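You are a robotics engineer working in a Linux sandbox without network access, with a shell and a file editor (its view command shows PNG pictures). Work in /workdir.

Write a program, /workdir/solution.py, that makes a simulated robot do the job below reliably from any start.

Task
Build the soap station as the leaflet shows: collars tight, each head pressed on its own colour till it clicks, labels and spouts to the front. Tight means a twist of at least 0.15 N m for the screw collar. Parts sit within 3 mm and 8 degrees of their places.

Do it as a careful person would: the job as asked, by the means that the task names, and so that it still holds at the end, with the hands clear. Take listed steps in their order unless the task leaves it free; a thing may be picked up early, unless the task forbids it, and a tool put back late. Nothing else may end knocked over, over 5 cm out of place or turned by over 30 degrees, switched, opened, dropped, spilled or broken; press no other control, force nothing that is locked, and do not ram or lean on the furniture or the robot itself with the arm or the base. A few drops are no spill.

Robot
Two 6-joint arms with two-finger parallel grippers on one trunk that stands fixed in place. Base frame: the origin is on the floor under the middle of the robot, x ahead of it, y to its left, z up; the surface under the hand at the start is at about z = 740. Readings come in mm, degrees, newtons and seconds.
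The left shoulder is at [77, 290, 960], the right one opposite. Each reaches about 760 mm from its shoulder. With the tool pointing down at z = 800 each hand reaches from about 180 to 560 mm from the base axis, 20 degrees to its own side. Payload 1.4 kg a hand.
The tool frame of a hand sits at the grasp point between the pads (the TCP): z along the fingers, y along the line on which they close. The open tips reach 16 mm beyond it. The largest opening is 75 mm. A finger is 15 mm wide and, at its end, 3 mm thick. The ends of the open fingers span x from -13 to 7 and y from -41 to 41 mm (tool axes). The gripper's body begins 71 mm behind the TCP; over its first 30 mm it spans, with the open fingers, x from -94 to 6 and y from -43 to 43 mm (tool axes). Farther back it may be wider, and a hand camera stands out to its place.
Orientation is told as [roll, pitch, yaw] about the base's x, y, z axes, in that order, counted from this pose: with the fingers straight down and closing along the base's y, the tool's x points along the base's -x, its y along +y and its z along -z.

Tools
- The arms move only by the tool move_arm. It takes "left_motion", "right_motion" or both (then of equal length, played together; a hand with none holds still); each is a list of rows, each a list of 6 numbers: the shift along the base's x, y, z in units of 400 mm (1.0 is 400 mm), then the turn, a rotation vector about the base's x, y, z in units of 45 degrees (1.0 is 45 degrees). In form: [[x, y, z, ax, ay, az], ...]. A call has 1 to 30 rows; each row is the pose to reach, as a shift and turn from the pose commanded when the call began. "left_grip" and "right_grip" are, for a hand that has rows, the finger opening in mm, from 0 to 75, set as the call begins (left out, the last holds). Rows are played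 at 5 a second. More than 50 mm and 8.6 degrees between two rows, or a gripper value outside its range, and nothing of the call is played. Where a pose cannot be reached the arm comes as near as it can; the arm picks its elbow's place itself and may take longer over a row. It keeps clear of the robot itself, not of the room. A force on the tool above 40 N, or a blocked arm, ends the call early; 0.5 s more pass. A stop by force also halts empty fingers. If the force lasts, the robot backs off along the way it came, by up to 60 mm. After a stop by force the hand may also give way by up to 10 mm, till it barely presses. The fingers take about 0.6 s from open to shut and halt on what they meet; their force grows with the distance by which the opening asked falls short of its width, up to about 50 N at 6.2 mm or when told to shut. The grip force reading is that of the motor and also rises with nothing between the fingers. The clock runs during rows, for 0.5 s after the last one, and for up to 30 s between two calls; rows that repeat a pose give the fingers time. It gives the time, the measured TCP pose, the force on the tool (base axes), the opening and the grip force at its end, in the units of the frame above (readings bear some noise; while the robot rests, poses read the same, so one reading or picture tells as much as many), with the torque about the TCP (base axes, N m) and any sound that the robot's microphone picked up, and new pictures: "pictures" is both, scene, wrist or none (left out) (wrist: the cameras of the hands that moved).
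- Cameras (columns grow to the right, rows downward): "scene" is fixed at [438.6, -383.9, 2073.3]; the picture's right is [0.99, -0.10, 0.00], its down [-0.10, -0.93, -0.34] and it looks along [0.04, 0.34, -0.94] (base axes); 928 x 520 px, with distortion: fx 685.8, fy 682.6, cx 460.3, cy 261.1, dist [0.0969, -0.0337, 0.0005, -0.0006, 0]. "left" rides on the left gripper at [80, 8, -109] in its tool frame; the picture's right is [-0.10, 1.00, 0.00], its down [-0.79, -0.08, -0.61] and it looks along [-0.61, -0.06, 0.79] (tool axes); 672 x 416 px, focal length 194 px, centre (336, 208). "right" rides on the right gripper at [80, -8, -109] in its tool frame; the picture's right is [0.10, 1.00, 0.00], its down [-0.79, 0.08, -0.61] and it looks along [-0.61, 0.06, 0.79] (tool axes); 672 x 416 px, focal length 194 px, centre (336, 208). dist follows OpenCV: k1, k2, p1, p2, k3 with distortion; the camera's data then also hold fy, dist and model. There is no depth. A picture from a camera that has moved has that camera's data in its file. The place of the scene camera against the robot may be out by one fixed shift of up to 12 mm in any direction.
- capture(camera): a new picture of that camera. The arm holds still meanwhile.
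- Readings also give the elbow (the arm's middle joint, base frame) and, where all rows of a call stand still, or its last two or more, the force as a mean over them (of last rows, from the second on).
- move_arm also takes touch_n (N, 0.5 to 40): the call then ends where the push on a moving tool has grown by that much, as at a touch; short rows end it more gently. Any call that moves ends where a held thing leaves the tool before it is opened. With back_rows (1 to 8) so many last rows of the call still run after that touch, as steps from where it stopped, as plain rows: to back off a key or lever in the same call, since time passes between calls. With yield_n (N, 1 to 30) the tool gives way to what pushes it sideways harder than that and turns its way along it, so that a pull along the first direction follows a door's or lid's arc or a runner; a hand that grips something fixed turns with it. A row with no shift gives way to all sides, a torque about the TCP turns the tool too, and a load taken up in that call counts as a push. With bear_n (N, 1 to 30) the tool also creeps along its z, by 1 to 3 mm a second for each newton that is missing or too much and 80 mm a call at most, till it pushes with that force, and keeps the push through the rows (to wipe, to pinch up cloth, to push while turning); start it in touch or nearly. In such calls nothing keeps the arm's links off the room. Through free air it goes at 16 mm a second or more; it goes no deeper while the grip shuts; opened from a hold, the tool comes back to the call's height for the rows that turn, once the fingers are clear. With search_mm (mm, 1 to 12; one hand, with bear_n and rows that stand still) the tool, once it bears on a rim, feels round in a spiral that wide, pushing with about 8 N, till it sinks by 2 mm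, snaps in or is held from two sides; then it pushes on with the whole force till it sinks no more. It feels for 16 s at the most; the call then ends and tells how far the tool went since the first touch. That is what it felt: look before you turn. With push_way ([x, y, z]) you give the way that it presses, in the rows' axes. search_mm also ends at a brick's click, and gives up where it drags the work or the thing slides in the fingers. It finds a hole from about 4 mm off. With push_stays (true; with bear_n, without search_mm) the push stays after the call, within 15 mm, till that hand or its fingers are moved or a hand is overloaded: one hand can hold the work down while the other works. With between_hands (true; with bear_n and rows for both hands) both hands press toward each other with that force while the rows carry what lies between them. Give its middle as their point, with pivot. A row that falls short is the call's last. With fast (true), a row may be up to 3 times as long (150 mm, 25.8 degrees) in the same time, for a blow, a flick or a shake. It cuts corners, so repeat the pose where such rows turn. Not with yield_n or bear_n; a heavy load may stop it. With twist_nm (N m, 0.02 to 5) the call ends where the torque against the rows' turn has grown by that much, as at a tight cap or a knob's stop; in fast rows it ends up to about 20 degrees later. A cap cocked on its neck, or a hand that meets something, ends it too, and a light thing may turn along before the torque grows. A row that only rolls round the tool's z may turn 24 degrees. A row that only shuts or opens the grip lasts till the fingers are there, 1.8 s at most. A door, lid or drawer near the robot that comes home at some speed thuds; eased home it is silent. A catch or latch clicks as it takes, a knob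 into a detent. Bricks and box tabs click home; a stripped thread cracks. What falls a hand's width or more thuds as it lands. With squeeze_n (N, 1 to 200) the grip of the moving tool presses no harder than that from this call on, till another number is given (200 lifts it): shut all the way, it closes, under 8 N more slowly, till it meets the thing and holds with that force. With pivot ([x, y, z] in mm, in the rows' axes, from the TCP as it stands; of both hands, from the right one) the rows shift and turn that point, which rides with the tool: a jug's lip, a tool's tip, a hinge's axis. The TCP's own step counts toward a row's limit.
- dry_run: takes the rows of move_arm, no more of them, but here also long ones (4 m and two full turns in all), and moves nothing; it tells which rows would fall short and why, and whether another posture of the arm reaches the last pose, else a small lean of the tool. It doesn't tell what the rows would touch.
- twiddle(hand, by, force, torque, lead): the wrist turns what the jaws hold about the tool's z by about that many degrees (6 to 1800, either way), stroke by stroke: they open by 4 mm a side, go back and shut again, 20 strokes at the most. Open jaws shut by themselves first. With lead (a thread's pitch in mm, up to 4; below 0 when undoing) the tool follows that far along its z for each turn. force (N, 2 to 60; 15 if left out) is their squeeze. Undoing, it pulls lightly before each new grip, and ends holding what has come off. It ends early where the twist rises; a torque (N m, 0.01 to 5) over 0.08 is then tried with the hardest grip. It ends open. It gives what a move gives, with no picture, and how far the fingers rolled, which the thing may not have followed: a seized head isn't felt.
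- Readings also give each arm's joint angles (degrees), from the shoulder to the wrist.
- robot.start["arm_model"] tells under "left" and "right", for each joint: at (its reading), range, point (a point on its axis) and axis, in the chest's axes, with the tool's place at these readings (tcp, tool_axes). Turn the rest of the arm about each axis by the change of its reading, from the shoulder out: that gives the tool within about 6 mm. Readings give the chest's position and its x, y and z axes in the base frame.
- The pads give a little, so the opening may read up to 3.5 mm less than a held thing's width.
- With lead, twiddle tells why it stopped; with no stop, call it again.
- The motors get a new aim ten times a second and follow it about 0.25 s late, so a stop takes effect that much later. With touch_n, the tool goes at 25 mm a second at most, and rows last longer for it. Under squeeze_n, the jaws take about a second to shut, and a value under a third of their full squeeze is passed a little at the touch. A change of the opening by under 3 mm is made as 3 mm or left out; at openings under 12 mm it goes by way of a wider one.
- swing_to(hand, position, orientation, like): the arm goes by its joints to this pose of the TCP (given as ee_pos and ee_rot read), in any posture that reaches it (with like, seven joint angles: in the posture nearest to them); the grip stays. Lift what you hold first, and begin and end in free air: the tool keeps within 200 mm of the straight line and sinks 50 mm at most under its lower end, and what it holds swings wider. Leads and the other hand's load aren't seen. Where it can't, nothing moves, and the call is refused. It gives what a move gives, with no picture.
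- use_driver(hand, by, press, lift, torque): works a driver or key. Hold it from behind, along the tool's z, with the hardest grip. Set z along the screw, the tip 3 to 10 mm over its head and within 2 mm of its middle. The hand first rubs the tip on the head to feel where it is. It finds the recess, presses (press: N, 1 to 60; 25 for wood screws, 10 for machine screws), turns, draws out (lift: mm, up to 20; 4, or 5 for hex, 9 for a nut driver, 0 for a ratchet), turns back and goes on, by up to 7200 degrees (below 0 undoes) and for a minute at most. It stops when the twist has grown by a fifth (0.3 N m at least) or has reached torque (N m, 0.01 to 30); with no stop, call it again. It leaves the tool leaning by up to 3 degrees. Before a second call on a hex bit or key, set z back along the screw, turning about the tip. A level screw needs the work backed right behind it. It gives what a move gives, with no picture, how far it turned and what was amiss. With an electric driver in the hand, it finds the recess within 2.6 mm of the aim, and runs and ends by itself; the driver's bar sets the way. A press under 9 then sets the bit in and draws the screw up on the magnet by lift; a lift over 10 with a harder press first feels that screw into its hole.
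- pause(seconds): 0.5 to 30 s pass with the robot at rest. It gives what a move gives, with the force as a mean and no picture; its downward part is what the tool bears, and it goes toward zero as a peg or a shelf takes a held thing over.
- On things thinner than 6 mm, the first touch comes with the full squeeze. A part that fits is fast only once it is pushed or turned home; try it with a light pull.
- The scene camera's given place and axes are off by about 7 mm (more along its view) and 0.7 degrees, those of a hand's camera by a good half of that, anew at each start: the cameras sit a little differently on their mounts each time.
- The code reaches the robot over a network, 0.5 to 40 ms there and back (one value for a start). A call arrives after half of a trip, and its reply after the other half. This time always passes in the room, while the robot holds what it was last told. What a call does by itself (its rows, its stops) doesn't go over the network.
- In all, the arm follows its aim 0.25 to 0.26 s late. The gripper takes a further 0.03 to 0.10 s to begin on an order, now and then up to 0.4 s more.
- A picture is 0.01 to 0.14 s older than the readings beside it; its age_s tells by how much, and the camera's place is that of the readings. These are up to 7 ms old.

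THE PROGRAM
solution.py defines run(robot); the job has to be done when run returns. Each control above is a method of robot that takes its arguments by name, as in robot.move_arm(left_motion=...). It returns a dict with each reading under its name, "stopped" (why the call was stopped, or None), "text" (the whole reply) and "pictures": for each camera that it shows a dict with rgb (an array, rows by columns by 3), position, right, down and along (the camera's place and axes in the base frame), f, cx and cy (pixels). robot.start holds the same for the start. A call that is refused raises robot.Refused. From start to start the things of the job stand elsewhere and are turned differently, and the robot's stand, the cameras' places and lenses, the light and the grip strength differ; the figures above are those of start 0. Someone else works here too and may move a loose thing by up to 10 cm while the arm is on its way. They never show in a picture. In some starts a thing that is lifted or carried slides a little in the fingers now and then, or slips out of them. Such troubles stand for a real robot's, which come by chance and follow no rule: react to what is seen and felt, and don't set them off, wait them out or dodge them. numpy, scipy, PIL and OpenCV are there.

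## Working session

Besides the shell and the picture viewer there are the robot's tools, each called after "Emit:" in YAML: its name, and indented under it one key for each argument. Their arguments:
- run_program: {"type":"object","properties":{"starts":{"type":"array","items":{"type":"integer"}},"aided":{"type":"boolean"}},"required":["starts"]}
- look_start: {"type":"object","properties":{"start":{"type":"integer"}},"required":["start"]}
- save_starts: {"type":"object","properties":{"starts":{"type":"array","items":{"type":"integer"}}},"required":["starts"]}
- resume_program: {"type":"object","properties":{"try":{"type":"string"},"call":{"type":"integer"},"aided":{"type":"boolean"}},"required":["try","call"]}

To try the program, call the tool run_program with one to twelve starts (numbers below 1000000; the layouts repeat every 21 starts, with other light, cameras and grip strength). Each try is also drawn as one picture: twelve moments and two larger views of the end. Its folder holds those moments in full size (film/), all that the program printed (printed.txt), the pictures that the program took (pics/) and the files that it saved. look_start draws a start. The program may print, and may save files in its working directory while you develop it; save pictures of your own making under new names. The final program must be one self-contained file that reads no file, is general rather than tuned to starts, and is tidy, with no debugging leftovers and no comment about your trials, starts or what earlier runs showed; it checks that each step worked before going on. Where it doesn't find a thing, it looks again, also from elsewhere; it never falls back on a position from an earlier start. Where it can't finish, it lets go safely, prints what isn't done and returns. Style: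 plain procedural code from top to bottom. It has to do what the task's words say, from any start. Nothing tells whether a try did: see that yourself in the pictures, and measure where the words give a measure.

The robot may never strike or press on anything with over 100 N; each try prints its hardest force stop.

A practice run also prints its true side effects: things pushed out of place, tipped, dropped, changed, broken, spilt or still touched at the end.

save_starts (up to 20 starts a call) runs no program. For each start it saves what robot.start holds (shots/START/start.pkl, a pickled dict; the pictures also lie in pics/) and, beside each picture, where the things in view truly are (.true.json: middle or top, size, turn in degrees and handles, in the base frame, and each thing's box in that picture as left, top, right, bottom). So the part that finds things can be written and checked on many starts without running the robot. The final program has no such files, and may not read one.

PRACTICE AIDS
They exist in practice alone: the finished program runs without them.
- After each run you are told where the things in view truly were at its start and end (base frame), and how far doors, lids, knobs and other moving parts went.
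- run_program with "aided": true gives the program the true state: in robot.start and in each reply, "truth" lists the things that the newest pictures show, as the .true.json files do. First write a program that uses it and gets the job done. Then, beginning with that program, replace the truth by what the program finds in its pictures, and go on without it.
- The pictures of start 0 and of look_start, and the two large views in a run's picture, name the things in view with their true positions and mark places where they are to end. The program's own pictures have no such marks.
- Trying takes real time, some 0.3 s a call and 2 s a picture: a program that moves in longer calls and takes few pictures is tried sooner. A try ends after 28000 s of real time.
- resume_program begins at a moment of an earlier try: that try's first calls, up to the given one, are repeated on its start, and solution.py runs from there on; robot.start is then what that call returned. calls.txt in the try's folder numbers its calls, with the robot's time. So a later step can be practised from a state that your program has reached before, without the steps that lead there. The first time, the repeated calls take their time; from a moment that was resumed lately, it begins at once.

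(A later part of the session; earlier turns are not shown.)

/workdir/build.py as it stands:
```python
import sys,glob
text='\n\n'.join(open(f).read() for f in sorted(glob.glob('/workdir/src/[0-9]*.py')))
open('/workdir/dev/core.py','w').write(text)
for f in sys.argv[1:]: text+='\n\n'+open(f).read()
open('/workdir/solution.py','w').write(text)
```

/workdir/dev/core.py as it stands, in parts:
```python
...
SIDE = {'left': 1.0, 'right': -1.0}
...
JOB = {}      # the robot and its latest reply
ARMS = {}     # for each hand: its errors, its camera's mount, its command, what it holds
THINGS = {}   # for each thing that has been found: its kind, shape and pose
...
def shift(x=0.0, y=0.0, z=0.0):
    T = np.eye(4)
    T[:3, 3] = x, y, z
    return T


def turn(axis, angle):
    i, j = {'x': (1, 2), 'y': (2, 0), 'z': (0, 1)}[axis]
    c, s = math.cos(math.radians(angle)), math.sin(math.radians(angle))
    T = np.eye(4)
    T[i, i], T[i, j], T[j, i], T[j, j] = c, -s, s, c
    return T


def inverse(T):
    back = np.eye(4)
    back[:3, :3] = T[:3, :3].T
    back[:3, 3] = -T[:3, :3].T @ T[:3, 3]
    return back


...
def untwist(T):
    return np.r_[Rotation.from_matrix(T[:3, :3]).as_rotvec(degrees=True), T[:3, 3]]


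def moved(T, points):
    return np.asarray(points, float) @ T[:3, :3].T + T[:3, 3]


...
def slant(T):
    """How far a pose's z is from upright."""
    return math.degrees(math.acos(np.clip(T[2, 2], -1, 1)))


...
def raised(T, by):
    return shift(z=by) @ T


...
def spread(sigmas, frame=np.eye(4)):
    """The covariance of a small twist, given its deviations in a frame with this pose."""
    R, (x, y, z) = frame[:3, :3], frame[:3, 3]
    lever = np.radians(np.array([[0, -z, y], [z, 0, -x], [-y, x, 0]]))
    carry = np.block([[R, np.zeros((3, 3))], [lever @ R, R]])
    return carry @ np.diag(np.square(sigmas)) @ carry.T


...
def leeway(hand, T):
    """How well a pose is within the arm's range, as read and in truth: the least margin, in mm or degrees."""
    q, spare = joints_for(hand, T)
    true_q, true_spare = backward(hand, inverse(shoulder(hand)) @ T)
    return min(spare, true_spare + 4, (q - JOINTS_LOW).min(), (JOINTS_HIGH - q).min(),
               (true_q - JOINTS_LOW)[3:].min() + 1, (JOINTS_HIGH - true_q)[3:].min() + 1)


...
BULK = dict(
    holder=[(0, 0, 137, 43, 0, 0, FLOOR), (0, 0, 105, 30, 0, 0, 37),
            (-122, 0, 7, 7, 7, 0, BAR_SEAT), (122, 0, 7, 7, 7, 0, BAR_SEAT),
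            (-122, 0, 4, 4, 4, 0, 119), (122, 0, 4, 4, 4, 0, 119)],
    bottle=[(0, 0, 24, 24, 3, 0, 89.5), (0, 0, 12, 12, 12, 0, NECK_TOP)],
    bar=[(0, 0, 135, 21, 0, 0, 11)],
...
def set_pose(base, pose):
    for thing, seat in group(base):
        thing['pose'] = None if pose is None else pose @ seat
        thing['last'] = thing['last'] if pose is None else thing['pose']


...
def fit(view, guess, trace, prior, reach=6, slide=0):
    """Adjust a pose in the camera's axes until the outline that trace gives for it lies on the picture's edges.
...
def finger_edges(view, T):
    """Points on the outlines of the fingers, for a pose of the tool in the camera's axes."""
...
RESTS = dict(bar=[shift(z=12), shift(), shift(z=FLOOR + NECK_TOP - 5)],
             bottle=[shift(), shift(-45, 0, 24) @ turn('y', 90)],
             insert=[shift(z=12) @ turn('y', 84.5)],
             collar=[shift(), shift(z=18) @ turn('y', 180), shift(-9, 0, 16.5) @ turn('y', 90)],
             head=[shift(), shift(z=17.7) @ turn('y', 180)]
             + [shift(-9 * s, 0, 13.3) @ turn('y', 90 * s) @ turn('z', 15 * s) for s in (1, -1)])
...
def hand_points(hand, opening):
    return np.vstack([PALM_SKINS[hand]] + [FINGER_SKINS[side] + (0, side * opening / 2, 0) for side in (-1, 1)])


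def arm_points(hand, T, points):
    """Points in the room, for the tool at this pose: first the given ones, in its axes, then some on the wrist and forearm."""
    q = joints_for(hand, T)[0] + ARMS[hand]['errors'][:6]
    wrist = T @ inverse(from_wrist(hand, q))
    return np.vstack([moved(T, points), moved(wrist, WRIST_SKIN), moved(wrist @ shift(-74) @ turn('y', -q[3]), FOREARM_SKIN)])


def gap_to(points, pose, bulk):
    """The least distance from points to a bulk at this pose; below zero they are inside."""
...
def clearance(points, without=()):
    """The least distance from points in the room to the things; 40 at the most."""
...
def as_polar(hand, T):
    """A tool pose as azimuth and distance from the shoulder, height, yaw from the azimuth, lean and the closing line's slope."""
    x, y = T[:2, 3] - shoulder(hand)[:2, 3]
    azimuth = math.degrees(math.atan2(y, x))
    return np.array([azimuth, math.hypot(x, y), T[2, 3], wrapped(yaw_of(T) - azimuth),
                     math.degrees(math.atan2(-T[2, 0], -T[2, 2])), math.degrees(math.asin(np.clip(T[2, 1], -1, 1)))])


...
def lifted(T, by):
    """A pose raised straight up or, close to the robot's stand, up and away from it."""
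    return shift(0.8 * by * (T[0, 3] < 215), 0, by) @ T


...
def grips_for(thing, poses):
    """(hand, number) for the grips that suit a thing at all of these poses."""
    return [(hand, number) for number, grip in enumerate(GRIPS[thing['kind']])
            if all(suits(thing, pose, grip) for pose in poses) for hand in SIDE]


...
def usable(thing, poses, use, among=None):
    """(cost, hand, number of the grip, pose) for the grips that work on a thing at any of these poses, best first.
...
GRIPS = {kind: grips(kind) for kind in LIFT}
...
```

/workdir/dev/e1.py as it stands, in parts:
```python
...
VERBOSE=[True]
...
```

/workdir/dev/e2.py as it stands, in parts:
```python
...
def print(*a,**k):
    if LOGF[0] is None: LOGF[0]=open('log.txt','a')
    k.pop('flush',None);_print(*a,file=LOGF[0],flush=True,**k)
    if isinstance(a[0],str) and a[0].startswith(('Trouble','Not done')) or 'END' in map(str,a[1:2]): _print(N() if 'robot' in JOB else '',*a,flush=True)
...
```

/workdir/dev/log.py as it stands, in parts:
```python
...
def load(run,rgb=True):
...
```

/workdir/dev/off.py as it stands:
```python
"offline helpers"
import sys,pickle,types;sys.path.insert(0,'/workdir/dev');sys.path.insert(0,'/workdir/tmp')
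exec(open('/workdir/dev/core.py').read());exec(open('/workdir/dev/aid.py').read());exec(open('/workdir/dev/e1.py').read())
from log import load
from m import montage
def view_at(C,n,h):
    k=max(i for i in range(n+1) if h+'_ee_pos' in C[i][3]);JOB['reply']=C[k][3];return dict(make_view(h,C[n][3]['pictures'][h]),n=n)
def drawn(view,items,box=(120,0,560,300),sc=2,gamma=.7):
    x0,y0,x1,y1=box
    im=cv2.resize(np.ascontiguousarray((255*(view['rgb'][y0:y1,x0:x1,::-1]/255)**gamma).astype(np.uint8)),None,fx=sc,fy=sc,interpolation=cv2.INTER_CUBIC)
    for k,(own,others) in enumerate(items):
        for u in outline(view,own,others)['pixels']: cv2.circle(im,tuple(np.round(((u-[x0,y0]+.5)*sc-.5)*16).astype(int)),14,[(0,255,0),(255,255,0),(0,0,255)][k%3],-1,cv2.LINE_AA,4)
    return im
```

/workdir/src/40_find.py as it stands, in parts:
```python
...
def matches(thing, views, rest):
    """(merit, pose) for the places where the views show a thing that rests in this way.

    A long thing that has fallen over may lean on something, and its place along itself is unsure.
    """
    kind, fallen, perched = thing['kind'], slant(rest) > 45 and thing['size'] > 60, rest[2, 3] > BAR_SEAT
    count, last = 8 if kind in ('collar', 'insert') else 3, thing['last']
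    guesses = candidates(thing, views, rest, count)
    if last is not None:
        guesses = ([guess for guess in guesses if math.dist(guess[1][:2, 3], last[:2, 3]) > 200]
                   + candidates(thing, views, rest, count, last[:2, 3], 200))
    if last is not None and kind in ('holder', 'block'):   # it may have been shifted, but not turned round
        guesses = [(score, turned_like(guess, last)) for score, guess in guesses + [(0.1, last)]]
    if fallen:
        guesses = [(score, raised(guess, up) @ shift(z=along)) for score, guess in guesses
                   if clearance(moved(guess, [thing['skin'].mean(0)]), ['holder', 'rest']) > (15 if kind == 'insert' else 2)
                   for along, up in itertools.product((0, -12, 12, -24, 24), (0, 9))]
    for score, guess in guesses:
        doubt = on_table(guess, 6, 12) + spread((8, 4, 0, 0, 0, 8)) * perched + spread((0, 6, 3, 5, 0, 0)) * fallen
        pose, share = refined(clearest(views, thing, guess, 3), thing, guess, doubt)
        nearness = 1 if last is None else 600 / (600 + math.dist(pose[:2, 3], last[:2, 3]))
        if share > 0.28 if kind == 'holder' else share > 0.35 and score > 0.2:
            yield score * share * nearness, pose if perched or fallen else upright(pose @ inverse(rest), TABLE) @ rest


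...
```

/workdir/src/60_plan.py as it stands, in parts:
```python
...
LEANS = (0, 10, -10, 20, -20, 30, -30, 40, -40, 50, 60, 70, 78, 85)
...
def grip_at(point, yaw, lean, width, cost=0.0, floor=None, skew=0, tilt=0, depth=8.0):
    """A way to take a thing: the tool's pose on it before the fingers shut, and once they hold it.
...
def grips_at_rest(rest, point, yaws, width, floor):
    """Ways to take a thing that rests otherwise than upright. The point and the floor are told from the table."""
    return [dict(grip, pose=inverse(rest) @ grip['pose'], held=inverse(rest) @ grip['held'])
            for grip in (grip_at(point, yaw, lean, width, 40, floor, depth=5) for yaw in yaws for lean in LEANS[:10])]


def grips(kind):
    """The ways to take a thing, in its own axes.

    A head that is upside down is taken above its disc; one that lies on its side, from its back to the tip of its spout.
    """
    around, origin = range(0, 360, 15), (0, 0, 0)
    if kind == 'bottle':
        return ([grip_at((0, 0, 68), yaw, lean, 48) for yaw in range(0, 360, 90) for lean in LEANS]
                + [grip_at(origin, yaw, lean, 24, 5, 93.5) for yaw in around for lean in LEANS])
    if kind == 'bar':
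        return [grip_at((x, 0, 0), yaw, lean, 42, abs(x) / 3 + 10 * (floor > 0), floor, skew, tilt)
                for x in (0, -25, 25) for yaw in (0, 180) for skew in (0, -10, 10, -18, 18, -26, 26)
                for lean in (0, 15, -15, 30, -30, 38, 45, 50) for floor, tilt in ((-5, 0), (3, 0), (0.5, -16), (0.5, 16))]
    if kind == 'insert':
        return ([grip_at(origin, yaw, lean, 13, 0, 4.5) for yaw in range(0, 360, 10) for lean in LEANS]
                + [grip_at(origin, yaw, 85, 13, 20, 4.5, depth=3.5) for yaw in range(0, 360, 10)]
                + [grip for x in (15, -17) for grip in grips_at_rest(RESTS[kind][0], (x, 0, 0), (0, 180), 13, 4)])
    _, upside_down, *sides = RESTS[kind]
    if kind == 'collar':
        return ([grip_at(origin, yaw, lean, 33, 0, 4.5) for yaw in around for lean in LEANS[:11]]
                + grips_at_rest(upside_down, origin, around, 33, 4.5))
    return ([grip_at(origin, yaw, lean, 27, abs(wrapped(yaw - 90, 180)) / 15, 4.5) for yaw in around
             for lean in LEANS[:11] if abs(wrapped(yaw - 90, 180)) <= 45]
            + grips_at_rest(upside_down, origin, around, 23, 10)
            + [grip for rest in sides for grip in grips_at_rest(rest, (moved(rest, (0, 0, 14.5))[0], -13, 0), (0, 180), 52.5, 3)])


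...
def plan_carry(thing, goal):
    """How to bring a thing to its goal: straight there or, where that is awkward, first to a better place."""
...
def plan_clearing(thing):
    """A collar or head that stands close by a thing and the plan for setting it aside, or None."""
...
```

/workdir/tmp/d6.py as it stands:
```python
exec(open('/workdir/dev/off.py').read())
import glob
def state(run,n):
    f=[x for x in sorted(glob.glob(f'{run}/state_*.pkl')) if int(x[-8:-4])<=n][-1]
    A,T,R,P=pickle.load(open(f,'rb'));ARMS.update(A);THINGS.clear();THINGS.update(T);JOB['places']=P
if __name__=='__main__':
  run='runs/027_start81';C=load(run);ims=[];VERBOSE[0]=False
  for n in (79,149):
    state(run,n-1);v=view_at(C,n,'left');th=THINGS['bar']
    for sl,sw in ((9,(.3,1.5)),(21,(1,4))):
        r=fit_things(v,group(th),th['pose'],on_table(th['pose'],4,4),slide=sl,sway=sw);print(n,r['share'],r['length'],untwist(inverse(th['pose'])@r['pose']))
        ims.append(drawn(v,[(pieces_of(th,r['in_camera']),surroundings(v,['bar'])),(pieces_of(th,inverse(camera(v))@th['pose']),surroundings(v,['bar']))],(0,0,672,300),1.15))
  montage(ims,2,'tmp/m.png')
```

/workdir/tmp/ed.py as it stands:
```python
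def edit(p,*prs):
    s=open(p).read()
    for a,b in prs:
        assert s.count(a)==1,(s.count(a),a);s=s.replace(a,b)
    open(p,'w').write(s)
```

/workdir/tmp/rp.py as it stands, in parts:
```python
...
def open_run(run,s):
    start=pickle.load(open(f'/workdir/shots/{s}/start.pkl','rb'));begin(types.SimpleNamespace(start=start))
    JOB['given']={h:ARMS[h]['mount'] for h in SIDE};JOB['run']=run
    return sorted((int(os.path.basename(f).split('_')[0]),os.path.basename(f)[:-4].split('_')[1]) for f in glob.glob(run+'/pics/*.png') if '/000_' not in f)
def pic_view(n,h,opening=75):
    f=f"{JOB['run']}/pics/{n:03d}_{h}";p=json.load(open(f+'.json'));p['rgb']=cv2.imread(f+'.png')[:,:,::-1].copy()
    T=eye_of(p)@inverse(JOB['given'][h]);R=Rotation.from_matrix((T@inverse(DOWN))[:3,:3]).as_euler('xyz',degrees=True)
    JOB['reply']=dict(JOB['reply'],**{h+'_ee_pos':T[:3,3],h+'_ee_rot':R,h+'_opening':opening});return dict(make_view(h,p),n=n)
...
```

Emit:
run_program:
  starts: [1,22,16]
  aided: true

```text
start 1: the program ran to its end; ended at 1007 s after 608 calls; force stops 0; side effects: none; picture: runs/061_start1/film.png
truly, at the start (base frame, mm): soap station holder middle [428.0, 101.0, 799.0], turned -93.0 degrees; locking bar middle [552.0, 123.0, 757.0], turned -89.0 degrees; soap bottle middle [317.0, 323.0, 799.0], turned 109.0 degrees; pump insert middle [575.0, -117.0, 808.0], turned -73.0 degrees; lotion bottle middle [609.0, 594.0, 799.0], turned -46.0 degrees; pump insert middle [593.0, -175.0, 808.0], turned -73.0 degrees; gel bottle middle [613.0, 300.0, 799.0], turned 91.0 degrees; pump insert middle [611.0, -232.0, 808.0], turned -73.0 degrees; screw collar middle [484.0, -105.0, 749.0], turned 117.0 degrees; pump head middle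 [431.0, 276.0, 749.0], turned -106.0 degrees; screw collar middle [402.0, -84.0, 749.0], turned -102.0 degrees; pump head middle [515.0, 342.0, 749.0], turned 110.0 degrees; screw collar middle [467.0, -248.0, 749.0], turned -60.0 degrees; pump head middle [450.0, 553.0, 749.0], turned 40.0 degrees; pump holder middle [593.0, -175.0, 790.0], turned -73.0 degrees
truly, at the end (base frame, mm): soap station holder middle [428.0, 101.0, 799.0], turned -93.0 degrees; locking bar middle [427.0, 101.0, 848.0], turned -93.0 degrees; soap bottle middle [431.0, 176.0, 811.0], turned -93.0 degrees; pump insert middle [427.0, 102.0, 838.0], turned -74.0 degrees; lotion bottle middle [428.0, 102.0, 811.0], turned -93.0 degrees; pump insert middle [431.0, 176.0, 838.0], turned -74.0 degrees; gel bottle middle [423.0, 26.0, 811.0], turned -93.0 degrees; pump insert middle [422.0, 26.0, 838.0], turned 140.0 degrees; screw collar middle [484.0, -105.0, 749.0], turned 117.0 degrees; pump head middle [431.0, 276.0, 749.0], turned -106.0 degrees; screw collar middle [402.0, -84.0, 749.0], turned -102.0 degrees; pump head middle [515.0, 342.0, 749.0], turned 110.0 degrees; screw collar middle [467.0, -248.0, 749.0], turned -60.0 degrees
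82 DROP purple bottle at [377. 272. 877.]
84 Trouble: the purple bottle slipped out of the fingers
375 DROP insert 1 at [ 594. -101.  995.]
377 Trouble: the insert 1 slipped out of the fingers
608 608 END 1007 s; fitted 7

start 22: the program ran to its end; ended at 451 s after 243 calls; force stops 0; side effects: none; picture: runs/061_start22/film.png
truly, at the start (base frame, mm): soap station holder middle [428.0, 101.0, 799.0], turned -93.0 degrees; locking bar middle [552.0, 123.0, 757.0], turned -89.0 degrees; soap bottle middle [317.0, 323.0, 799.0], turned 109.0 degrees; pump insert middle [575.0, -117.0, 808.0], turned -73.0 degrees; lotion bottle middle [609.0, 594.0, 799.0], turned -46.0 degrees; pump insert middle [593.0, -175.0, 808.0], turned -73.0 degrees; gel bottle middle [613.0, 300.0, 799.0], turned 91.0 degrees; pump insert middle [611.0, -232.0, 808.0], turned -73.0 degrees; screw collar middle [484.0, -105.0, 749.0], turned 117.0 degrees; pump head middle [431.0, 276.0, 749.0], turned -106.0 degrees; screw collar middle [402.0, -84.0, 749.0], turned -102.0 degrees; pump head middle [515.0, 342.0, 749.0], turned 110.0 degrees; screw collar middle [467.0, -248.0, 749.0], turned -60.0 degrees; pump head middle [450.0, 553.0, 749.0], turned 40.0 degrees; pump holder middle [593.0, -175.0, 790.0], turned -73.0 degrees
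truly, at the end (base frame, mm): soap station holder middle [428.0, 101.0, 799.0], turned -93.0 degrees; locking bar middle [552.0, 123.0, 757.0], turned -89.0 degrees; soap bottle middle [432.0, 177.0, 811.0], turned -93.0 degrees; pump insert middle [575.0, -117.0, 808.0], turned -73.0 degrees; lotion bottle middle [427.0, 101.0, 811.0], turned -93.0 degrees; pump insert middle [593.0, -175.0, 808.0], turned -73.0 degrees; gel bottle middle [693.0, 341.0, 764.0], turned 4.0 degrees; pump insert middle [611.0, -232.0, 808.0], turned -73.0 degrees; screw collar middle [484.0, -105.0, 749.0], turned 117.0 degrees; pump head middle [431.0, 276.0, 749.0], turned -106.0 degrees; screw collar middle [402.0, -84.0, 749.0], turned -102.0 degrees; pump head middle [515.0, 342.0, 749.0], turned 110.0 degrees; screw collar middle [467.0, -248.0, 749.0], turned -60.0 degrees; pump head middle [450.0, 553.0, 749.0], turned 40.0 degrees
160 DROP teal bottle at [537. 351. 891.]
162 Trouble: the teal bottle slipped out of the fingers
231 Trouble: no bottle for the teal pocket can be brought
232 Trouble: no bottle for the teal pocket can be brought
233 Trouble: no bottle for the teal pocket can be brought
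241 Trouble: no bottle for the teal pocket can be brought
242 Trouble: no bottle for the teal pocket can be brought
242 Trouble: no bottle for the teal pocket can be brought
242 Trouble: no bottle for the teal pocket can be brought
242 Not done: the bottle for the teal pocket could not be fitted, and the steps after it are left
243 243 END 451 s; fitted 2

start 16: the program ran to its end; ended at 1190 s after 686 calls; force stops 0; side effects: none; picture: runs/061_start16/film.png
truly, at the start (base frame, mm): soap station holder middle [418.0, -198.0, 799.0], turned -86.0 degrees; locking bar middle [543.0, -184.0, 757.0], turned -77.0 degrees; soap bottle middle [671.0, 87.0, 799.0], turned -94.0 degrees; pump insert middle [581.0, -403.0, 808.0], turned -87.0 degrees; lotion bottle middle [253.0, -160.0, 799.0], turned -116.0 degrees; pump insert middle [584.0, -463.0, 808.0], turned -87.0 degrees; gel bottle middle [542.0, 98.0, 799.0], turned 19.0 degrees; pump insert middle [587.0, -523.0, 808.0], turned -87.0 degrees; screw collar middle [455.0, -415.0, 749.0], turned -109.0 degrees; pump head middle [314.0, -35.0, 749.0], turned 58.0 degrees; screw collar middle [359.0, -388.0, 749.0], turned -140.0 degrees; pump head middle [464.0, 22.0, 749.0], turned -115.0 degrees; screw collar middle [272.0, -547.0, 749.0], turned 133.0 degrees; pump head middle [307.0, 196.0, 749.0], turned -33.0 degrees; pump holder middle [584.0, -463.0, 790.0], turned -87.0 degrees; bar rest middle [543.0, -184.0, 746.0], turned -77.0 degrees
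truly, at the end (base frame, mm): soap station holder middle [418.0, -198.0, 799.0], turned -86.0 degrees; locking bar middle [418.0, -198.0, 848.0], turned -86.0 degrees; soap bottle middle [413.0, -124.0, 811.0], turned -86.0 degrees; pump insert middle [423.0, -272.0, 838.0], turned -85.0 degrees; lotion bottle middle [418.0, -198.0, 811.0], turned -86.0 degrees; pump insert middle [417.0, -198.0, 838.0], turned -85.0 degrees; gel bottle middle [423.0, -272.0, 811.0], turned -87.0 degrees; pump insert middle [461.0, -438.0, 749.0], turned -87.0 degrees; screw collar middle [455.0, -415.0, 749.0], turned -109.0 degrees; pump head middle [314.0, -35.0, 749.0], turned 58.0 degrees; screw collar middle [359.0, -388.0, 749.0], turned -140.0 degrees; pump head middle [508.0, -10.0, 749.0], turned 74.0 degrees; screw collar middle [272.0, -547.0, 749.0], turned 133.0 degrees; pump head middle [307.0, 196.0, 749.0], turned -33.0 degrees; pump holder middle [584.0, -463.0, 790.0], turned -87.0 degrees; bar rest middle [543.0, -184.0, 746.0], turned -77.0 degrees
85 DROP teal bottle at [524.  15. 905.]
87 Trouble: the teal bottle slipped out of the fingers
435 DROP insert 1 at [ 545. -431.  977.]
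437 Trouble: the insert 1 slipped out of the fingers
568 Trouble: the fingers missed the insert 1
572 Trouble: the insert 1 is no longer where it was
685 Not done: the insert 1 is nowhere to be seen, and the steps after it are left
686 686 END 1190 s; fitted 6
```

```bash
cd /workdir; cat > tmp/e.py <<'E'
exec(open('tmp/ed.py').read())
edit('src/40_find.py',
('''        guesses = [(score, raised(guess, up) @ shift(z=along)) for score, guess in guesses
                   if clearance(moved(guess, [thing['skin'].mean(0)]), ['holder', 'rest']) > (15 if kind == 'insert' else 2)
''','''        guesses = [(score, raised(guess, up) @ shift(z=along)) for score, guess in guesses
                   if clearance(moved(guess, [thing['skin'].mean(0)]), set(THINGS) - {'leaflet'}) > 20
'''),
('''    A long thing that has fallen over may lean on something, and its place along itself is unsure.
''','''    A long thing that has fallen over may lean on something, its place along itself is unsure, and the leaflet's edge mimics it.
'''))
E
python tmp/e.py; python build.py; sed -i "s/^runs=.*/runs=sorted(glob.glob('runs\/06[01]_*')+glob.glob('runs\/054_*'))/" tmp/q6.py; (python tmp/q6.py 0 > tmp/o0.txt 2>&1 & python tmp/q6.py 1 > tmp/o1.txt 2>&1; wait); cat tmp/o0.txt tmp/o1.txt | sed 's/array//g' | grep -v " bar " | cut -c1-210
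cat > tmp/q5.py <<'E'
exec(open('/workdir/tmp/d6.py').read().split('if __name__')[0]);VERBOSE[0]=False;fit_things=_fit_things
meets_body=lambda h,p:False
run='runs/061_start22';C=load(run,False);state(run,242);thing=THINGS['teal bottle'];JOB['reply']=[c[3] for c in C if 'left_ee_pos' in c[3]][-1]
print(thing['pose'].round(2));takes=usable(thing,[thing['pose']],'take');print(len(takes))
for h,k in grips_for(thing,[thing['pose']]):
    g=GRIPS['bottle'][k];T=thing['pose']@g['pose'];pts=arm_points(h,T,hand_points(h,g['opening']))
    if leeway(h,T)>-5: print(k,g['width'],as_polar(h,T),round(leeway(h,T)),round(leeway(h,lifted(T,70))),'table',round(pts[:,2].min()-740,1),'own',round(gap_to(pts,thing['pose'],BULK['bottle']),1),'clear',round(clearance(pts,[thing['name']]),1))
E
python tmp/q5.py | head -40
```

```text
054_start16 140 teal bottle 21 then [339.9  80.  799.2] now [(0.26, ([480.8,  94.3, 762.7]), 89)] 4
054_start16 567 insert 1 21 then [ 767.5 -491.4  749. ] now [(0.27, ([ 518.8, -333.7,  749.8]), 85), (0.11, ([ 509.8, -270.7,  738.9]), 85)] 7
054_start9 143 teal bottle 33 then None now [(0.25, ([355.1,  58.2, 768.1]), 98)] 4
060_start16 139 teal bottle 22 then [439.9 159.9 799.2] now [(0.23, ([454.6, 163.7, 763.5]), 89)] 4
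060_start16 500 insert 1 22 then [ 711.7 -507.8  753. ] now [(0.28, ([ 299. , -444.7,  751.3]), 85), (0.08, ([ 914.6, -480.6,  757.5]), 87)] 2
060_start9 144 teal bottle 22 then [379.9 219.9 799.2] now [(0.26, ([407. ,  97.3, 764.4]), 89)] 3
060_start9 445 insert 1 22 then [ 493.4 -311.4  749.8] now [(0.41, ([ 493.4, -311.4,  749.8]), 84), (0.17, ([ 470.1, -262.6,  753.6]), 86)] 7
061_start16 143 teal bottle 22 then [ 260.1 -440.1  799.2] now [(0.3, ([375.6,  34.4, 763. ]), 90)] 3
061_start16 494 insert 1 22 then [ 411.1 -442.9  756.1] now [(0.38, ([ 463.4, -438.1,  749.9]), 85), (0.16, ([ 411.1, -442.9,  756.1]), 90)] 3
061_start16 628 insert 1 34 then None now [(0.37, ([ 464.4, -437.1,  750. ]), 86)] 7
054_start4 135 purple bottle 21 then [398.8 169.3 811.2] now [(0.31, ([356.7, 463.5, 799.2]), 0)] 4
054_start4 510 insert 1 33 then None now [] 5
060_start1 140 purple bottle 22 then [433.1 175.3 811.2] now [(0.3, ([376.4, 274.6, 799.2]), 0)] 4
060_start1 444 insert 1 22 then [ 463.  -291.3  749. ] now [(0.3, ([ 463. , -291.3,  749. ]), 83)] 10
060_start22 217 teal bottle 34 then None now [(0.18, ([469.5, 279.7, 763.2]), 90)] 5
061_start1 140 purple bottle 22 then [433.2 175.2 811.2] now [(0.28, ([380.4, 270.1, 799.2]), 0)] 4
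061_start1 434 insert 1 22 then [497.2  80.7 748.4] now [(0.15, ([497.2,  80.7, 748.4]), 85), (0.05, ([208.3, 632. , 746.2]), 88)] 7
061_start22 218 teal bottle 22 then [697.4 336.8 760.9] now [(0.34, ([697.4, 336.6, 760.9]), 91)] 4
[[  0.    0.1   1.  638.3]
 [  0.   -1.    0.1 333.1]
 [  1.    0.   -0.  761.7]
 [  0.    0.    0.    1. ]]
0
```

```bash
cd /workdir && cat > tmp/e.py <<'E'
exec(open('tmp/ed.py').read())
edit('src/60_plan.py',
('''                + [grip_at(origin, yaw, lean, 24, 5, 93.5) for yaw in around for lean in LEANS])
''','''                + [grip_at(origin, yaw, lean, 24, 5, 93.5) for yaw in around for lean in LEANS]
                + [grip for roll in range(0, 360, 90)
                   for grip in grips_at_rest(RESTS[kind][1] @ turn('z', roll), (-12, 0, 0), (0, 180), 48, 16)])
'''))
E
python tmp/e.py; python build.py; cat >> tmp/q5.py <<'E'
goal=THINGS['holder']['pose']@shift(75,0,12)
for k in range(5):
        t0=time.time();p=plan_carry(thing,goal);o,p=(thing,p) if p else plan_clearing(thing)
        print('   ',o['name'],p['hand'],'relay' in p,round(p['cost']),p['number'],'take',as_polar(p['hand'],p['start']@p['grip']['pose']),'put',as_polar(p['hand'],p['goal']@p['grip']['held']),'slant',round(slant(p['goal'])),p['goal'][:3,3],round(time.time()-t0))
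        if 'relay' not in p: break
        set_pose(o,p['goal']);o['votes']=np.array([9.,0,0,0])
E
python tmp/q5.py | tail -22; (python tmp/pl.py 0 > tmp/pl_d0.out 2>&1 & python tmp/pl.py 1 > tmp/pl_d1.out 2>&1; wait); diff tmp/pl_c0.out tmp/pl_d0.out | head; diff tmp/pl_c1.out tmp/pl_d1.out | head
```

```text
[[  0.    0.1   1.  638.3]
 [  0.   -1.    0.1 333.1]
 [  1.    0.   -0.  761.7]
 [  0.    0.    0.    1. ]]
2
439 48 [  3.3 605.3 771.2   0.2  39.2  -0.5] 29 20 table 13.0 own 8.0 clear 30.1
441 48 [  3.3 603.9 770.    0.2  49.2  -0.5] 57 56 table 12.9 own 8.0 clear 4.2
    teal bottle left True 53 439 take [  3.3 605.3 771.2   0.2  39.2  -0.5] put [-56.9 550.  773.8 -33.1  40.    0. ] slant 90 [ 360. -135.  764.] 9
    teal bottle right True 4 8 take [ 16.9 313.5 769.1  73.1  50.    0. ] put [ 22.7 322.4 814.1  97.3 -40.    0. ] slant 0 [ 360. -180.  740.] 5
    teal bottle right False 2 29 take [ 22.  322.9 815.9 -82.   10.    0. ] put [ 41.6 488.6 827.9  45.3  10.    0. ] slant 0 [425.5  25.7 752. ] 3
1,11c1,11
< 0  boL:4/40 boL:2/20 boR:0/-0 baL:9/30 inL:23/70 inR:23/78 inR:25/85 coR:10/40 coR:3/20 coR:5/40 heL*RELAY:15/-20 heR:7/40 heL:11/-20 heR:2/20 30 s
< 2  boLn:9/30 boL:1/10 boLn:10/50 baR*RELAY:21/45s-10 baL:6/15 inR:20/40 inR:20/40 inR:19/30 coR:4/-20 coR:4/30 coR:3/20 heL*RELAY:6/40 heR:2/20 heL:8/-0 heL:8/-20 35 s
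< 4  boL:3/-10 boL:1/10 boL:1/-0 baL:6/15 inR:20/40 inR:19/30 inR:19/30 coL:1/-0 coR:4/30 coR:3/20 heL:1/10 heL:1/10 heL:2/20 28 s
< 6  boL:3/10 boL:0/-0 boLn:9/40 baL*RELAY:17/45s10 baL:4/15 inR:19/30 inR:20/40 inR:20/40 coL:3/20 coL:5/40 coR:4/30 heL:3/30 heL:5/40 heL:2/20 28 s
< 8  boL:6/60 boL:3/30 boLn:9/40 baL*RELAY:20/45 baR:6/15 inR:20/40 inR:20/40 inR:21/50 coR:4/30 coR:3/20 coR:3/-10 heL:4/30 heL:3/30 heL:4/40 25 s
< 10  boL:1/-0 boL:2/20 boLn:11/50 baL*RELAY:30/45s18 baL:5/15 inR:21/50 inR:20/40 inR:20/40 coL:3/20 coR:4/30 coR:3/20 heL:3/10 heL:2/20 heL*RELAY:4/-0 heL:4/30 28 s
< 12  boL:14/-10 boRn:8/-20 boL:5/10 baR*RELAY:21/45s-10 baL:8/15 inR:21/40 inR:19/30 inR:20/40 coR:5/40 coR:3/20 coR:4/30 heL:2/20 heL*RELAY:5/-0 heL:4/40 heL:13/50 30 s
< 14  boLn:7/20 boL:4/40 boL:1/-0 baL*RELAY:30/15t16 baL:4/15 inR:22/60 inR:21/50 inR:20/40 coL:4/-20 coL:2/10 coL:3/20 heL:7/-20 heL:6/-0 heL:6/-10 37 s
< 16  boL:6/60 boR:0/-0 boLn:10/50 baR:3/-0 inR:19/30 inR:20/40 inR:20/40 coR:1/-0 coR:1/-0 coR:2/10 heR:3/30 heR:2/20 heR:4/10 30 s
1,10c1,10
< 1  boL:0/-0 boL:5/40 boLn:16/50 baL:6/-0 inR:21/50 inR:20/40 inR:20/40 coL:5/40 coL:2/-10 coR:3/20 heL:14/-10 heL:13/-10 heL:2/20 24 s
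< 3  boL:2/10 boL:5/50 boL*RELAY:3/30 boR:0/-0 baR:20/30s-10 inR:20/40 inR:20/40 inR:20/40 coR:4/30 coR:3/20 coR:2/10 heL:2/20 heL*RELAY:4/10 heR:3/20 heL*RELAY:7/-0 heL:4/30 39 s
< 5  boL:5/50 boL:6/60 boL:6/10 baL*RELAY:27/45s18 baL:6/15 inR:20/40 inR:21/50 inR:20/40 coL:4/30 coL:5/40 coR:5/40 heL:4/40 heL:14/-0 heL:3/20 28 s
< 7  boLn:7/20 boLn:15/78 boL*RELAY:7/40 boR:3/20 baL*RELAY:44/50t16s10 baL:4/15 inR:21/50 inR:21/50 inR:21/50 coR:3/20 coR:5/40 coR:4/30 heL:3/30 heL:2/10 heL:2/20 29 s
< 9  boL:4/40 boL:3/20 boL:3/30 baR:4/15 inR:20/40 inR:20/40 inR:19/30 coR:1/-0 coR:1/-0 coR:1/-0 heL*RELAY:2/-0 heR:1/10 heR:4/40 heR:3/30 39 s
< 11  boL:7/20 boL:4/30 boLn:7/20 baL:10/-30 inR:20/40 inR:19/30 inR:18/20 coL:3/20 coR:10/-10 coR:3/20 heL:6/20 heL:2/20 heL:3/30 24 s
< 13  boL*RELAY:7/60 boL:0/-0 boL:4/30 boL:6/-0 baL:13/30 inR:21/50 inR:21/50 inR:22/50 coL:5/40 coR:4/30 coR:3/20 heL:2/20 heL:2/20 heL:3/20 25 s
< 15  boR:1/10 boL*RELAY:6/40 boL:1/10 boL:3/30 baR*RELAY:21/45s-10 baR:8/15 inR:18/20 inR:20/40 inR:19/30 coR:3/20 coR:4/30 coR:3/20 heR:4/30 heL:4/20 heL:3/30 33 s
< 17  boL:0/-0 boL*RELAY:6/50 boL:1/-0 boLn:8/30 baL:25/-30 inR:21/50 inR:20/40 inR:19/30 coL:2/10 coL:4/30 coR:4/30 heL*RELAY:2/-0 heL:2/20 heL:2/20 heL:3/30 32 s
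```

```bash
cd /workdir && for i in 0 1; do diff <(sed 's/ [0-9]* s$//' tmp/pl_c$i.out) <(sed 's/ [0-9]* s$//' tmp/pl_d$i.out) | head -8; done; python build.py; cp -r src tmp/src_v10; python -c "
s=open('solution.py').read();print(len(s.splitlines()), max(map(len,s.splitlines())))"
```

```text
2236 132
```

Emit:
run_program:
  starts: [257,258,259,260,261,262]
  aided: false

```text
start 257: the program ran to its end; ended at 77 s after 54 calls; force stops 0; side effects: none; picture: runs/062_start257/film.png
truly, at the start (base frame, mm): soap station holder middle [499.0, 78.0, 799.0], turned -80.0 degrees; locking bar middle [627.0, 79.0, 757.0], turned -90.0 degrees; soap bottle middle [672.0, 453.0, 799.0], turned -29.0 degrees; pump insert middle [578.0, -143.0, 808.0], turned -64.0 degrees; lotion bottle middle [283.0, 185.0, 799.0], turned 85.0 degrees; pump insert middle [604.0, -197.0, 808.0], turned -64.0 degrees; gel bottle middle [700.0, 293.0, 799.0], turned 2.0 degrees; pump insert middle [631.0, -251.0, 808.0], turned -64.0 degrees; screw collar middle [385.0, -80.0, 749.0], turned 86.0 degrees; pump head middle [561.0, 286.0, 749.0], turned 103.0 degrees; screw collar middle [482.0, -148.0, 749.0], turned -112.0 degrees; pump head middle [496.0, 341.0, 749.0], turned -97.0 degrees; screw collar middle [385.0, -211.0, 749.0], turned -98.0 degrees; pump head middle [522.0, 414.0, 749.0], turned -8.0 degrees
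truly, at the end (base frame, mm): soap station holder middle [499.0, 78.0, 799.0], turned -80.0 degrees; locking bar middle [627.0, 79.0, 757.0], turned -90.0 degrees; soap bottle middle [672.0, 453.0, 799.0], turned -29.0 degrees; pump insert middle [578.0, -143.0, 808.0], turned -64.0 degrees; lotion bottle middle [283.0, 185.0, 799.0], turned 85.0 degrees; pump insert middle [604.0, -197.0, 808.0], turned -64.0 degrees; gel bottle middle [700.0, 293.0, 799.0], turned 2.0 degrees; pump insert middle [631.0, -251.0, 808.0], turned -64.0 degrees; screw collar middle [385.0, -80.0, 749.0], turned 86.0 degrees; pump head middle [561.0, 286.0, 749.0], turned 103.0 degrees; screw collar middle [482.0, -148.0, 749.0], turned -112.0 degrees; pump head middle [496.0, 341.0, 749.0], turned -97.0 degrees; screw collar middle [385.0, -211.0, 749.0], turned -98.0 degrees; pump head middle [522.0, 414.0, 749.0], turned -8.0 degrees
Not done: the right camera does not show its fingers, and the steps after it are left

start 258: the program ran to its end; ended at 1483 s after 960 calls; force stops 0; side effects: none; picture: runs/062_start258/film.png
truly, at the start (base frame, mm): soap station holder middle [441.0, 72.0, 799.0], turned -78.0 degrees; locking bar middle [591.0, 80.0, 757.0], turned -92.0 degrees; soap bottle middle [394.0, 457.0, 799.0], turned 25.0 degrees; pump insert middle [548.0, -137.0, 808.0], turned -89.0 degrees; lotion bottle middle [629.0, 491.0, 799.0], turned 28.0 degrees; pump insert middle [549.0, -197.0, 808.0], turned -89.0 degrees; gel bottle middle [517.0, 377.0, 799.0], turned -86.0 degrees; pump insert middle [550.0, -257.0, 808.0], turned -89.0 degrees; screw collar middle [377.0, -146.0, 749.0], turned -151.0 degrees; pump head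 middle [378.0, 260.0, 749.0], turned -129.0 degrees; screw collar middle [469.0, -136.0, 749.0], turned -92.0 degrees; pump head middle [374.0, 351.0, 749.0], turned -103.0 degrees; screw collar middle [357.0, -246.0, 749.0], turned -77.0 degrees; pump head middle [476.0, 478.0, 749.0], turned -78.0 degrees; bar rest middle [591.0, 80.0, 746.0], turned -92.0 degrees; pump holder middle [549.0, -197.0, 790.0], turned -89.0 degrees
truly, at the end (base frame, mm): soap station holder middle [441.0, 72.0, 799.0], turned -78.0 degrees; locking bar middle [442.0, 71.0, 848.0], turned -78.0 degrees; soap bottle middle [426.0, 145.0, 811.0], turned -78.0 degrees; lotion bottle middle [441.0, 71.0, 811.0], turned -78.0 degrees; pump insert middle [426.0, 145.0, 838.0], turned -88.0 degrees; gel bottle middle [457.0, -2.0, 811.0], turned -78.0 degrees; pump insert middle [458.0, -2.0, 838.0], turned -87.0 degrees; screw collar middle [426.0, 145.0, 867.0], turned -162.0 degrees; pump head middle [413.0, 142.0, 901.0], turned -78.0 degrees; screw collar middle [441.0, 71.0, 867.0], turned -91.0 degrees; pump head middle [428.0, 68.0, 901.0], turned -78.0 degrees; screw collar middle [457.0, -2.0, 867.0], turned -93.0 degrees; pump head middle [444.0, -5.0, 901.0], turned -77.0 degrees; pump holder middle [549.0, -197.0, 790.0], turned -89.0 degrees
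Trouble: the purple head is no longer where it was

start 259: the program ran to its end; ended at 1399 s after 912 calls; force stops 0; side effects: none; picture: runs/062_start259/film.png
truly, at the start (base frame, mm): soap station holder middle [458.0, 59.0, 799.0], turned -81.0 degrees; locking bar middle [675.0, 44.0, 757.0], turned -83.0 degrees; soap bottle middle [759.0, 354.0, 799.0], turned -152.0 degrees; pump insert middle [664.0, -204.0, 808.0], turned -76.0 degrees; lotion bottle middle [664.0, 246.0, 799.0], turned 89.0 degrees; pump insert middle [678.0, -262.0, 808.0], turned -76.0 degrees; gel bottle middle [464.0, 462.0, 799.0], turned -90.0 degrees; pump insert middle [693.0, -320.0, 808.0], turned -76.0 degrees; screw collar middle [571.0, -134.0, 749.0], turned 141.0 degrees; pump head middle [526.0, 243.0, 749.0], turned -120.0 degrees; screw collar middle [549.0, -193.0, 749.0], turned -88.0 degrees; pump head middle [406.0, 356.0, 749.0], turned -133.0 degrees; screw collar middle [434.0, -307.0, 749.0], turned -143.0 degrees; pump head middle [537.0, 348.0, 749.0], turned -110.0 degrees
truly, at the end (base frame, mm): soap station holder middle [458.0, 59.0, 799.0], turned -81.0 degrees; locking bar middle [457.0, 58.0, 848.0], turned -81.0 degrees; soap bottle middle [446.0, 132.0, 811.0], turned -81.0 degrees; lotion bottle middle [458.0, 59.0, 811.0], turned -82.0 degrees; pump insert middle [446.0, 133.0, 838.0], turned -71.0 degrees; gel bottle middle [470.0, -16.0, 811.0], turned -81.0 degrees; pump insert middle [470.0, -15.0, 838.0], turned -74.0 degrees; screw collar middle [470.0, -16.0, 867.0], turned 116.0 degrees; pump head middle [433.0, 130.0, 901.0], turned -81.0 degrees; screw collar middle [446.0, 132.0, 867.0],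 turned -104.0 degrees; pump head middle [445.0, 57.0, 901.0], turned -81.0 degrees; screw collar middle [458.0, 59.0, 867.0], turned -160.0 degrees; pump head middle [457.0, -18.0, 901.0], turned -81.0 degrees

start 260: the program ran to its end; ended at 1514 s after 954 calls; force stops 0; side effects: none; picture: runs/062_start260/film.png
truly, at the start (base frame, mm): soap station holder middle [472.0, -18.0, 799.0], turned -99.0 degrees; locking bar middle [620.0, -11.0, 757.0], turned -70.0 degrees; soap bottle middle [756.0, 263.0, 799.0], turned -7.0 degrees; pump insert middle [634.0, -208.0, 808.0], turned -76.0 degrees; lotion bottle middle [573.0, 199.0, 799.0], turned 30.0 degrees; pump insert middle [649.0, -266.0, 808.0], turned -76.0 degrees; gel bottle middle [415.0, 246.0, 799.0], turned -179.0 degrees; pump insert middle [663.0, -324.0, 808.0], turned -76.0 degrees; screw collar middle [441.0, -224.0, 749.0], turned -105.0 degrees; pump head middle [492.0, 186.0, 749.0], turned 160.0 degrees; screw collar middle [523.0, -293.0, 749.0], turned -59.0 degrees; pump head middle [499.0, 327.0, 749.0], turned -81.0 degrees; screw collar middle [531.0, -233.0, 749.0], turned -108.0 degrees; pump head middle [444.0, 390.0, 749.0], turned -107.0 degrees
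truly, at the end (base frame, mm): soap station holder middle [472.0, -18.0, 799.0], turned -99.0 degrees; locking bar middle [471.0, -19.0, 848.0], turned -99.0 degrees; soap bottle middle [483.0, 56.0, 811.0], turned -99.0 degrees; pump insert middle [471.0, -18.0, 838.0], turned -80.0 degrees; lotion bottle middle [471.0, -19.0, 811.0], turned -99.0 degrees; pump insert middle [483.0, 56.0, 838.0], turned -75.0 degrees; gel bottle middle [461.0, -93.0, 811.0], turned -99.0 degrees; pump insert middle [461.0, -93.0, 838.0], turned -74.0 degrees; screw collar middle [461.0, -93.0, 867.0], turned -109.0 degrees; pump head middle [470.0, 58.0, 901.0], turned -99.0 degrees; screw collar middle [483.0, 56.0, 867.0], turned -66.0 degrees; pump head middle [458.0, -17.0, 901.0], turned -99.0 degrees; screw collar middle [471.0, -19.0, 867.0], turned -101.0 degrees; pump head middle [448.0, -91.0, 901.0], turned -99.0 degrees
Trouble: the collar 3 is no longer where it was

start 261: the program ran to its end; ended at 1493 s after 939 calls; force stops 0; side effects: none; picture: runs/062_start261/film.png
truly, at the start (base frame, mm): soap station holder middle [365.0, -143.0, 799.0], turned -75.0 degrees; locking bar middle [555.0, -154.0, 757.0], turned -100.0 degrees; soap bottle middle [539.0, 51.0, 799.0], turned 21.0 degrees; pump insert middle [630.0, -354.0, 808.0], turned -125.0 degrees; lotion bottle middle [533.0, 322.0, 799.0], turned 71.0 degrees; pump insert middle [596.0, -403.0, 808.0], turned -125.0 degrees; gel bottle middle [540.0, 159.0, 799.0], turned -30.0 degrees; pump insert middle [561.0, -452.0, 808.0], turned -125.0 degrees; screw collar middle [306.0, -364.0, 749.0], turned -164.0 degrees; pump head middle [448.0, 61.0, 749.0], turned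 -117.0 degrees; screw collar middle [447.0, -345.0, 749.0], turned -65.0 degrees; pump head middle [416.0, 159.0, 749.0], turned -83.0 degrees; screw collar middle [363.0, -385.0, 749.0], turned -82.0 degrees; pump head middle [437.0, 294.0, 749.0], turned 154.0 degrees; bar rest middle [555.0, -154.0, 746.0], turned -100.0 degrees; pump holder middle [596.0, -403.0, 790.0], turned -125.0 degrees
truly, at the end (base frame, mm): soap station holder middle [365.0, -143.0, 799.0], turned -75.0 degrees; locking bar middle [366.0, -143.0, 848.0], turned -75.0 degrees; soap bottle middle [346.0, -70.0, 811.0], turned -75.0 degrees; pump insert middle [346.0, -70.0, 838.0], turned -124.0 degrees; lotion bottle middle [365.0, -142.0, 811.0], turned -76.0 degrees; pump insert middle [366.0, -143.0, 838.0], turned -128.0 degrees; gel bottle middle [385.0, -215.0, 811.0], turned -76.0 degrees; pump insert middle [385.0, -215.0, 838.0], turned -119.0 degrees; screw collar middle [385.0, -215.0, 867.0], turned -178.0 degrees; pump head middle [333.0, -73.0, 901.0], turned -75.0 degrees; screw collar middle [365.0, -142.0, 867.0], turned -59.0 degrees; pump head middle [353.0, -146.0, 901.0], turned -76.0 degrees; screw collar middle [346.0, -70.0, 867.0], turned -92.0 degrees; pump head middle [372.0, -219.0, 901.0], turned -75.0 degrees; pump holder middle [596.0, -403.0, 790.0], turned -125.0 degrees
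Trouble: the teal head is no longer where it was

start 262: the program ran to its end; ended at 1778 s after 1136 calls; force stops 0; side effects: none; picture: runs/062_start262/film.png
truly, at the start (base frame, mm): soap station holder middle [473.0, 62.0, 799.0], turned -88.0 degrees; locking bar middle [619.0, 35.0, 757.0], turned -93.0 degrees; soap bottle middle [322.0, -3.0, 799.0], turned -157.0 degrees; pump insert middle [551.0, -181.0, 808.0], turned -60.0 degrees; lotion bottle middle [546.0, 469.0, 799.0], turned 7.0 degrees; pump insert middle [581.0, -232.0, 808.0], turned -60.0 degrees; gel bottle middle [679.0, 370.0, 799.0], turned 58.0 degrees; pump insert middle [612.0, -284.0, 808.0], turned -60.0 degrees; screw collar middle [365.0, -114.0, 749.0], turned -148.0 degrees; pump head middle [460.0, 256.0, 749.0], turned -72.0 degrees; screw collar middle [343.0, -265.0, 749.0], turned -173.0 degrees; pump head middle [328.0, 253.0, 749.0], turned -66.0 degrees; screw collar middle [474.0, -283.0, 749.0], turned -112.0 degrees; pump head middle [422.0, 442.0, 749.0], turned 86.0 degrees; bar rest middle [619.0, 35.0, 746.0], turned -93.0 degrees; pump holder middle [581.0, -232.0, 790.0], turned -60.0 degrees
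truly, at the end (base frame, mm): soap station holder middle [473.0, 62.0, 799.0], turned -88.0 degrees; locking bar middle [473.0, 62.0, 848.0], turned -89.0 degrees; soap bottle middle [471.0, 137.0, 811.0], turned -89.0 degrees; pump insert middle [474.0, -13.0, 838.0], turned -63.0 degrees; lotion bottle middle [473.0, 63.0, 811.0], turned -88.0 degrees; pump insert middle [473.0, 63.0, 838.0], turned -57.0 degrees; gel bottle middle [474.0, -13.0, 811.0], turned -88.0 degrees; pump insert middle [470.0, 137.0, 838.0], turned -57.0 degrees; screw collar middle [471.0, 137.0, 867.0], turned -162.0 degrees; pump head middle [457.0, 136.0, 901.0], turned -89.0 degrees; screw collar middle [474.0, -13.0, 867.0], turned 180.0 degrees; pump head middle [459.0, 63.0, 901.0], turned -89.0 degrees; screw collar middle [473.0, 63.0, 867.0], turned -122.0 degrees; pump head middle [461.0, -14.0, 901.0], turned -88.0 degrees; pump holder middle [581.0, -232.0, 790.0], turned -60.0 degrees
Trouble: the teal head does not sit right
```

Emit:
save_starts:
  starts: [257,262]

```text
shots/257: start.pkl, pics/000_scene.true.json, pics/000_right.true.json, pics/000_left.true.json
shots/262: start.pkl, pics/000_scene.true.json, pics/000_right.true.json, pics/000_left.true.json
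```

```bash
cd /workdir; ls runs/062_start257/pics/*.png | sed 's/.*\///;s/.png//;s/_left/l/;s/_right/r/' | tr '\n' ' '; cut -c1-60 runs/062_start257/calls.txt | tail -28 | tr '\n' ';'; cat > tmp/r257.py <<'E'
exec(open('/workdir/tmp/rp.py').read())
pics=open_run('runs/062_start257',257);views=[pic_view(n,h) for n,h in pics];ims=[]
for hand in SIDE:
    vs=[v for v in views if v['hand']==hand];view=dict(vs[-1],tones=np.mean([v['tones'] for v in vs],axis=0));mount=ARMS[hand]['mount']
    r=fit(view, inverse(mount), lambda T: finger_edges(view, T), spread((0.4, 0.4, 0.4, 3, 3, 5), mount), 20)
    print(hand,len(vs),r['share'],untwist(inverse(mount)@inverse(r['pose'])))
    im=cv2.resize(np.clip(view['tones'][100:330,150:520,0]*200,0,255).astype(np.uint8),None,fx=2,fy=2);im=np.dstack([im]*3)
    for T,c in ((inverse(mount),(0,0,255)),(r['pose'],(0,255,0))):
        for u in finger_edges(view,T)['pixels']: cv2.circle(im,tuple(((u-[150,100]+.5)*2).astype(int)),1,c,-1)
    ims.append(im)
cv2.imwrite('tmp/a.png',np.hstack(ims))
E
python tmp/r257.py
```

```text
000l 000r 000_scene 004l 007l 011l 015l 018l 022l 026l 029l 033l 037r 040r 044r 048r 051r 055r 059r 062r 066r 27 38.8 s capture;28 41.9 s move_arm;29 42.9 s pause;30 42.9 s capture;31 45.3 s move_arm;32 46.3 s pause;33 46.3 s capture;34 49.4 s move_arm;35 50.4 s pause;36 50.5 s capture;37 54.4 s move_arm;38 55.4 s pause;39 55.4 s capture;40 58.1 s move_arm;41 59.1 s pause;42 59.2 s capture;43 61.3 s move_arm;44 62.3 s pause;45 62.3 s capture;46 66.2 s move_arm;47 67.2 s pause;48 67.3 s capture;49 71.2 s move_arm;50 72.2 s pause;51 72.2 s capture;52 75.8 s move_arm;53 76.8 s pause;54 76.8 s capture;left 9 0.9246780180636598 [ -0.1   0.1  -0.1   1.3   2.7 -10.3]
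right 9 0.24217390583157467 [-0.5 -0.6 -0.3  2.7  0.1  7.5]
```

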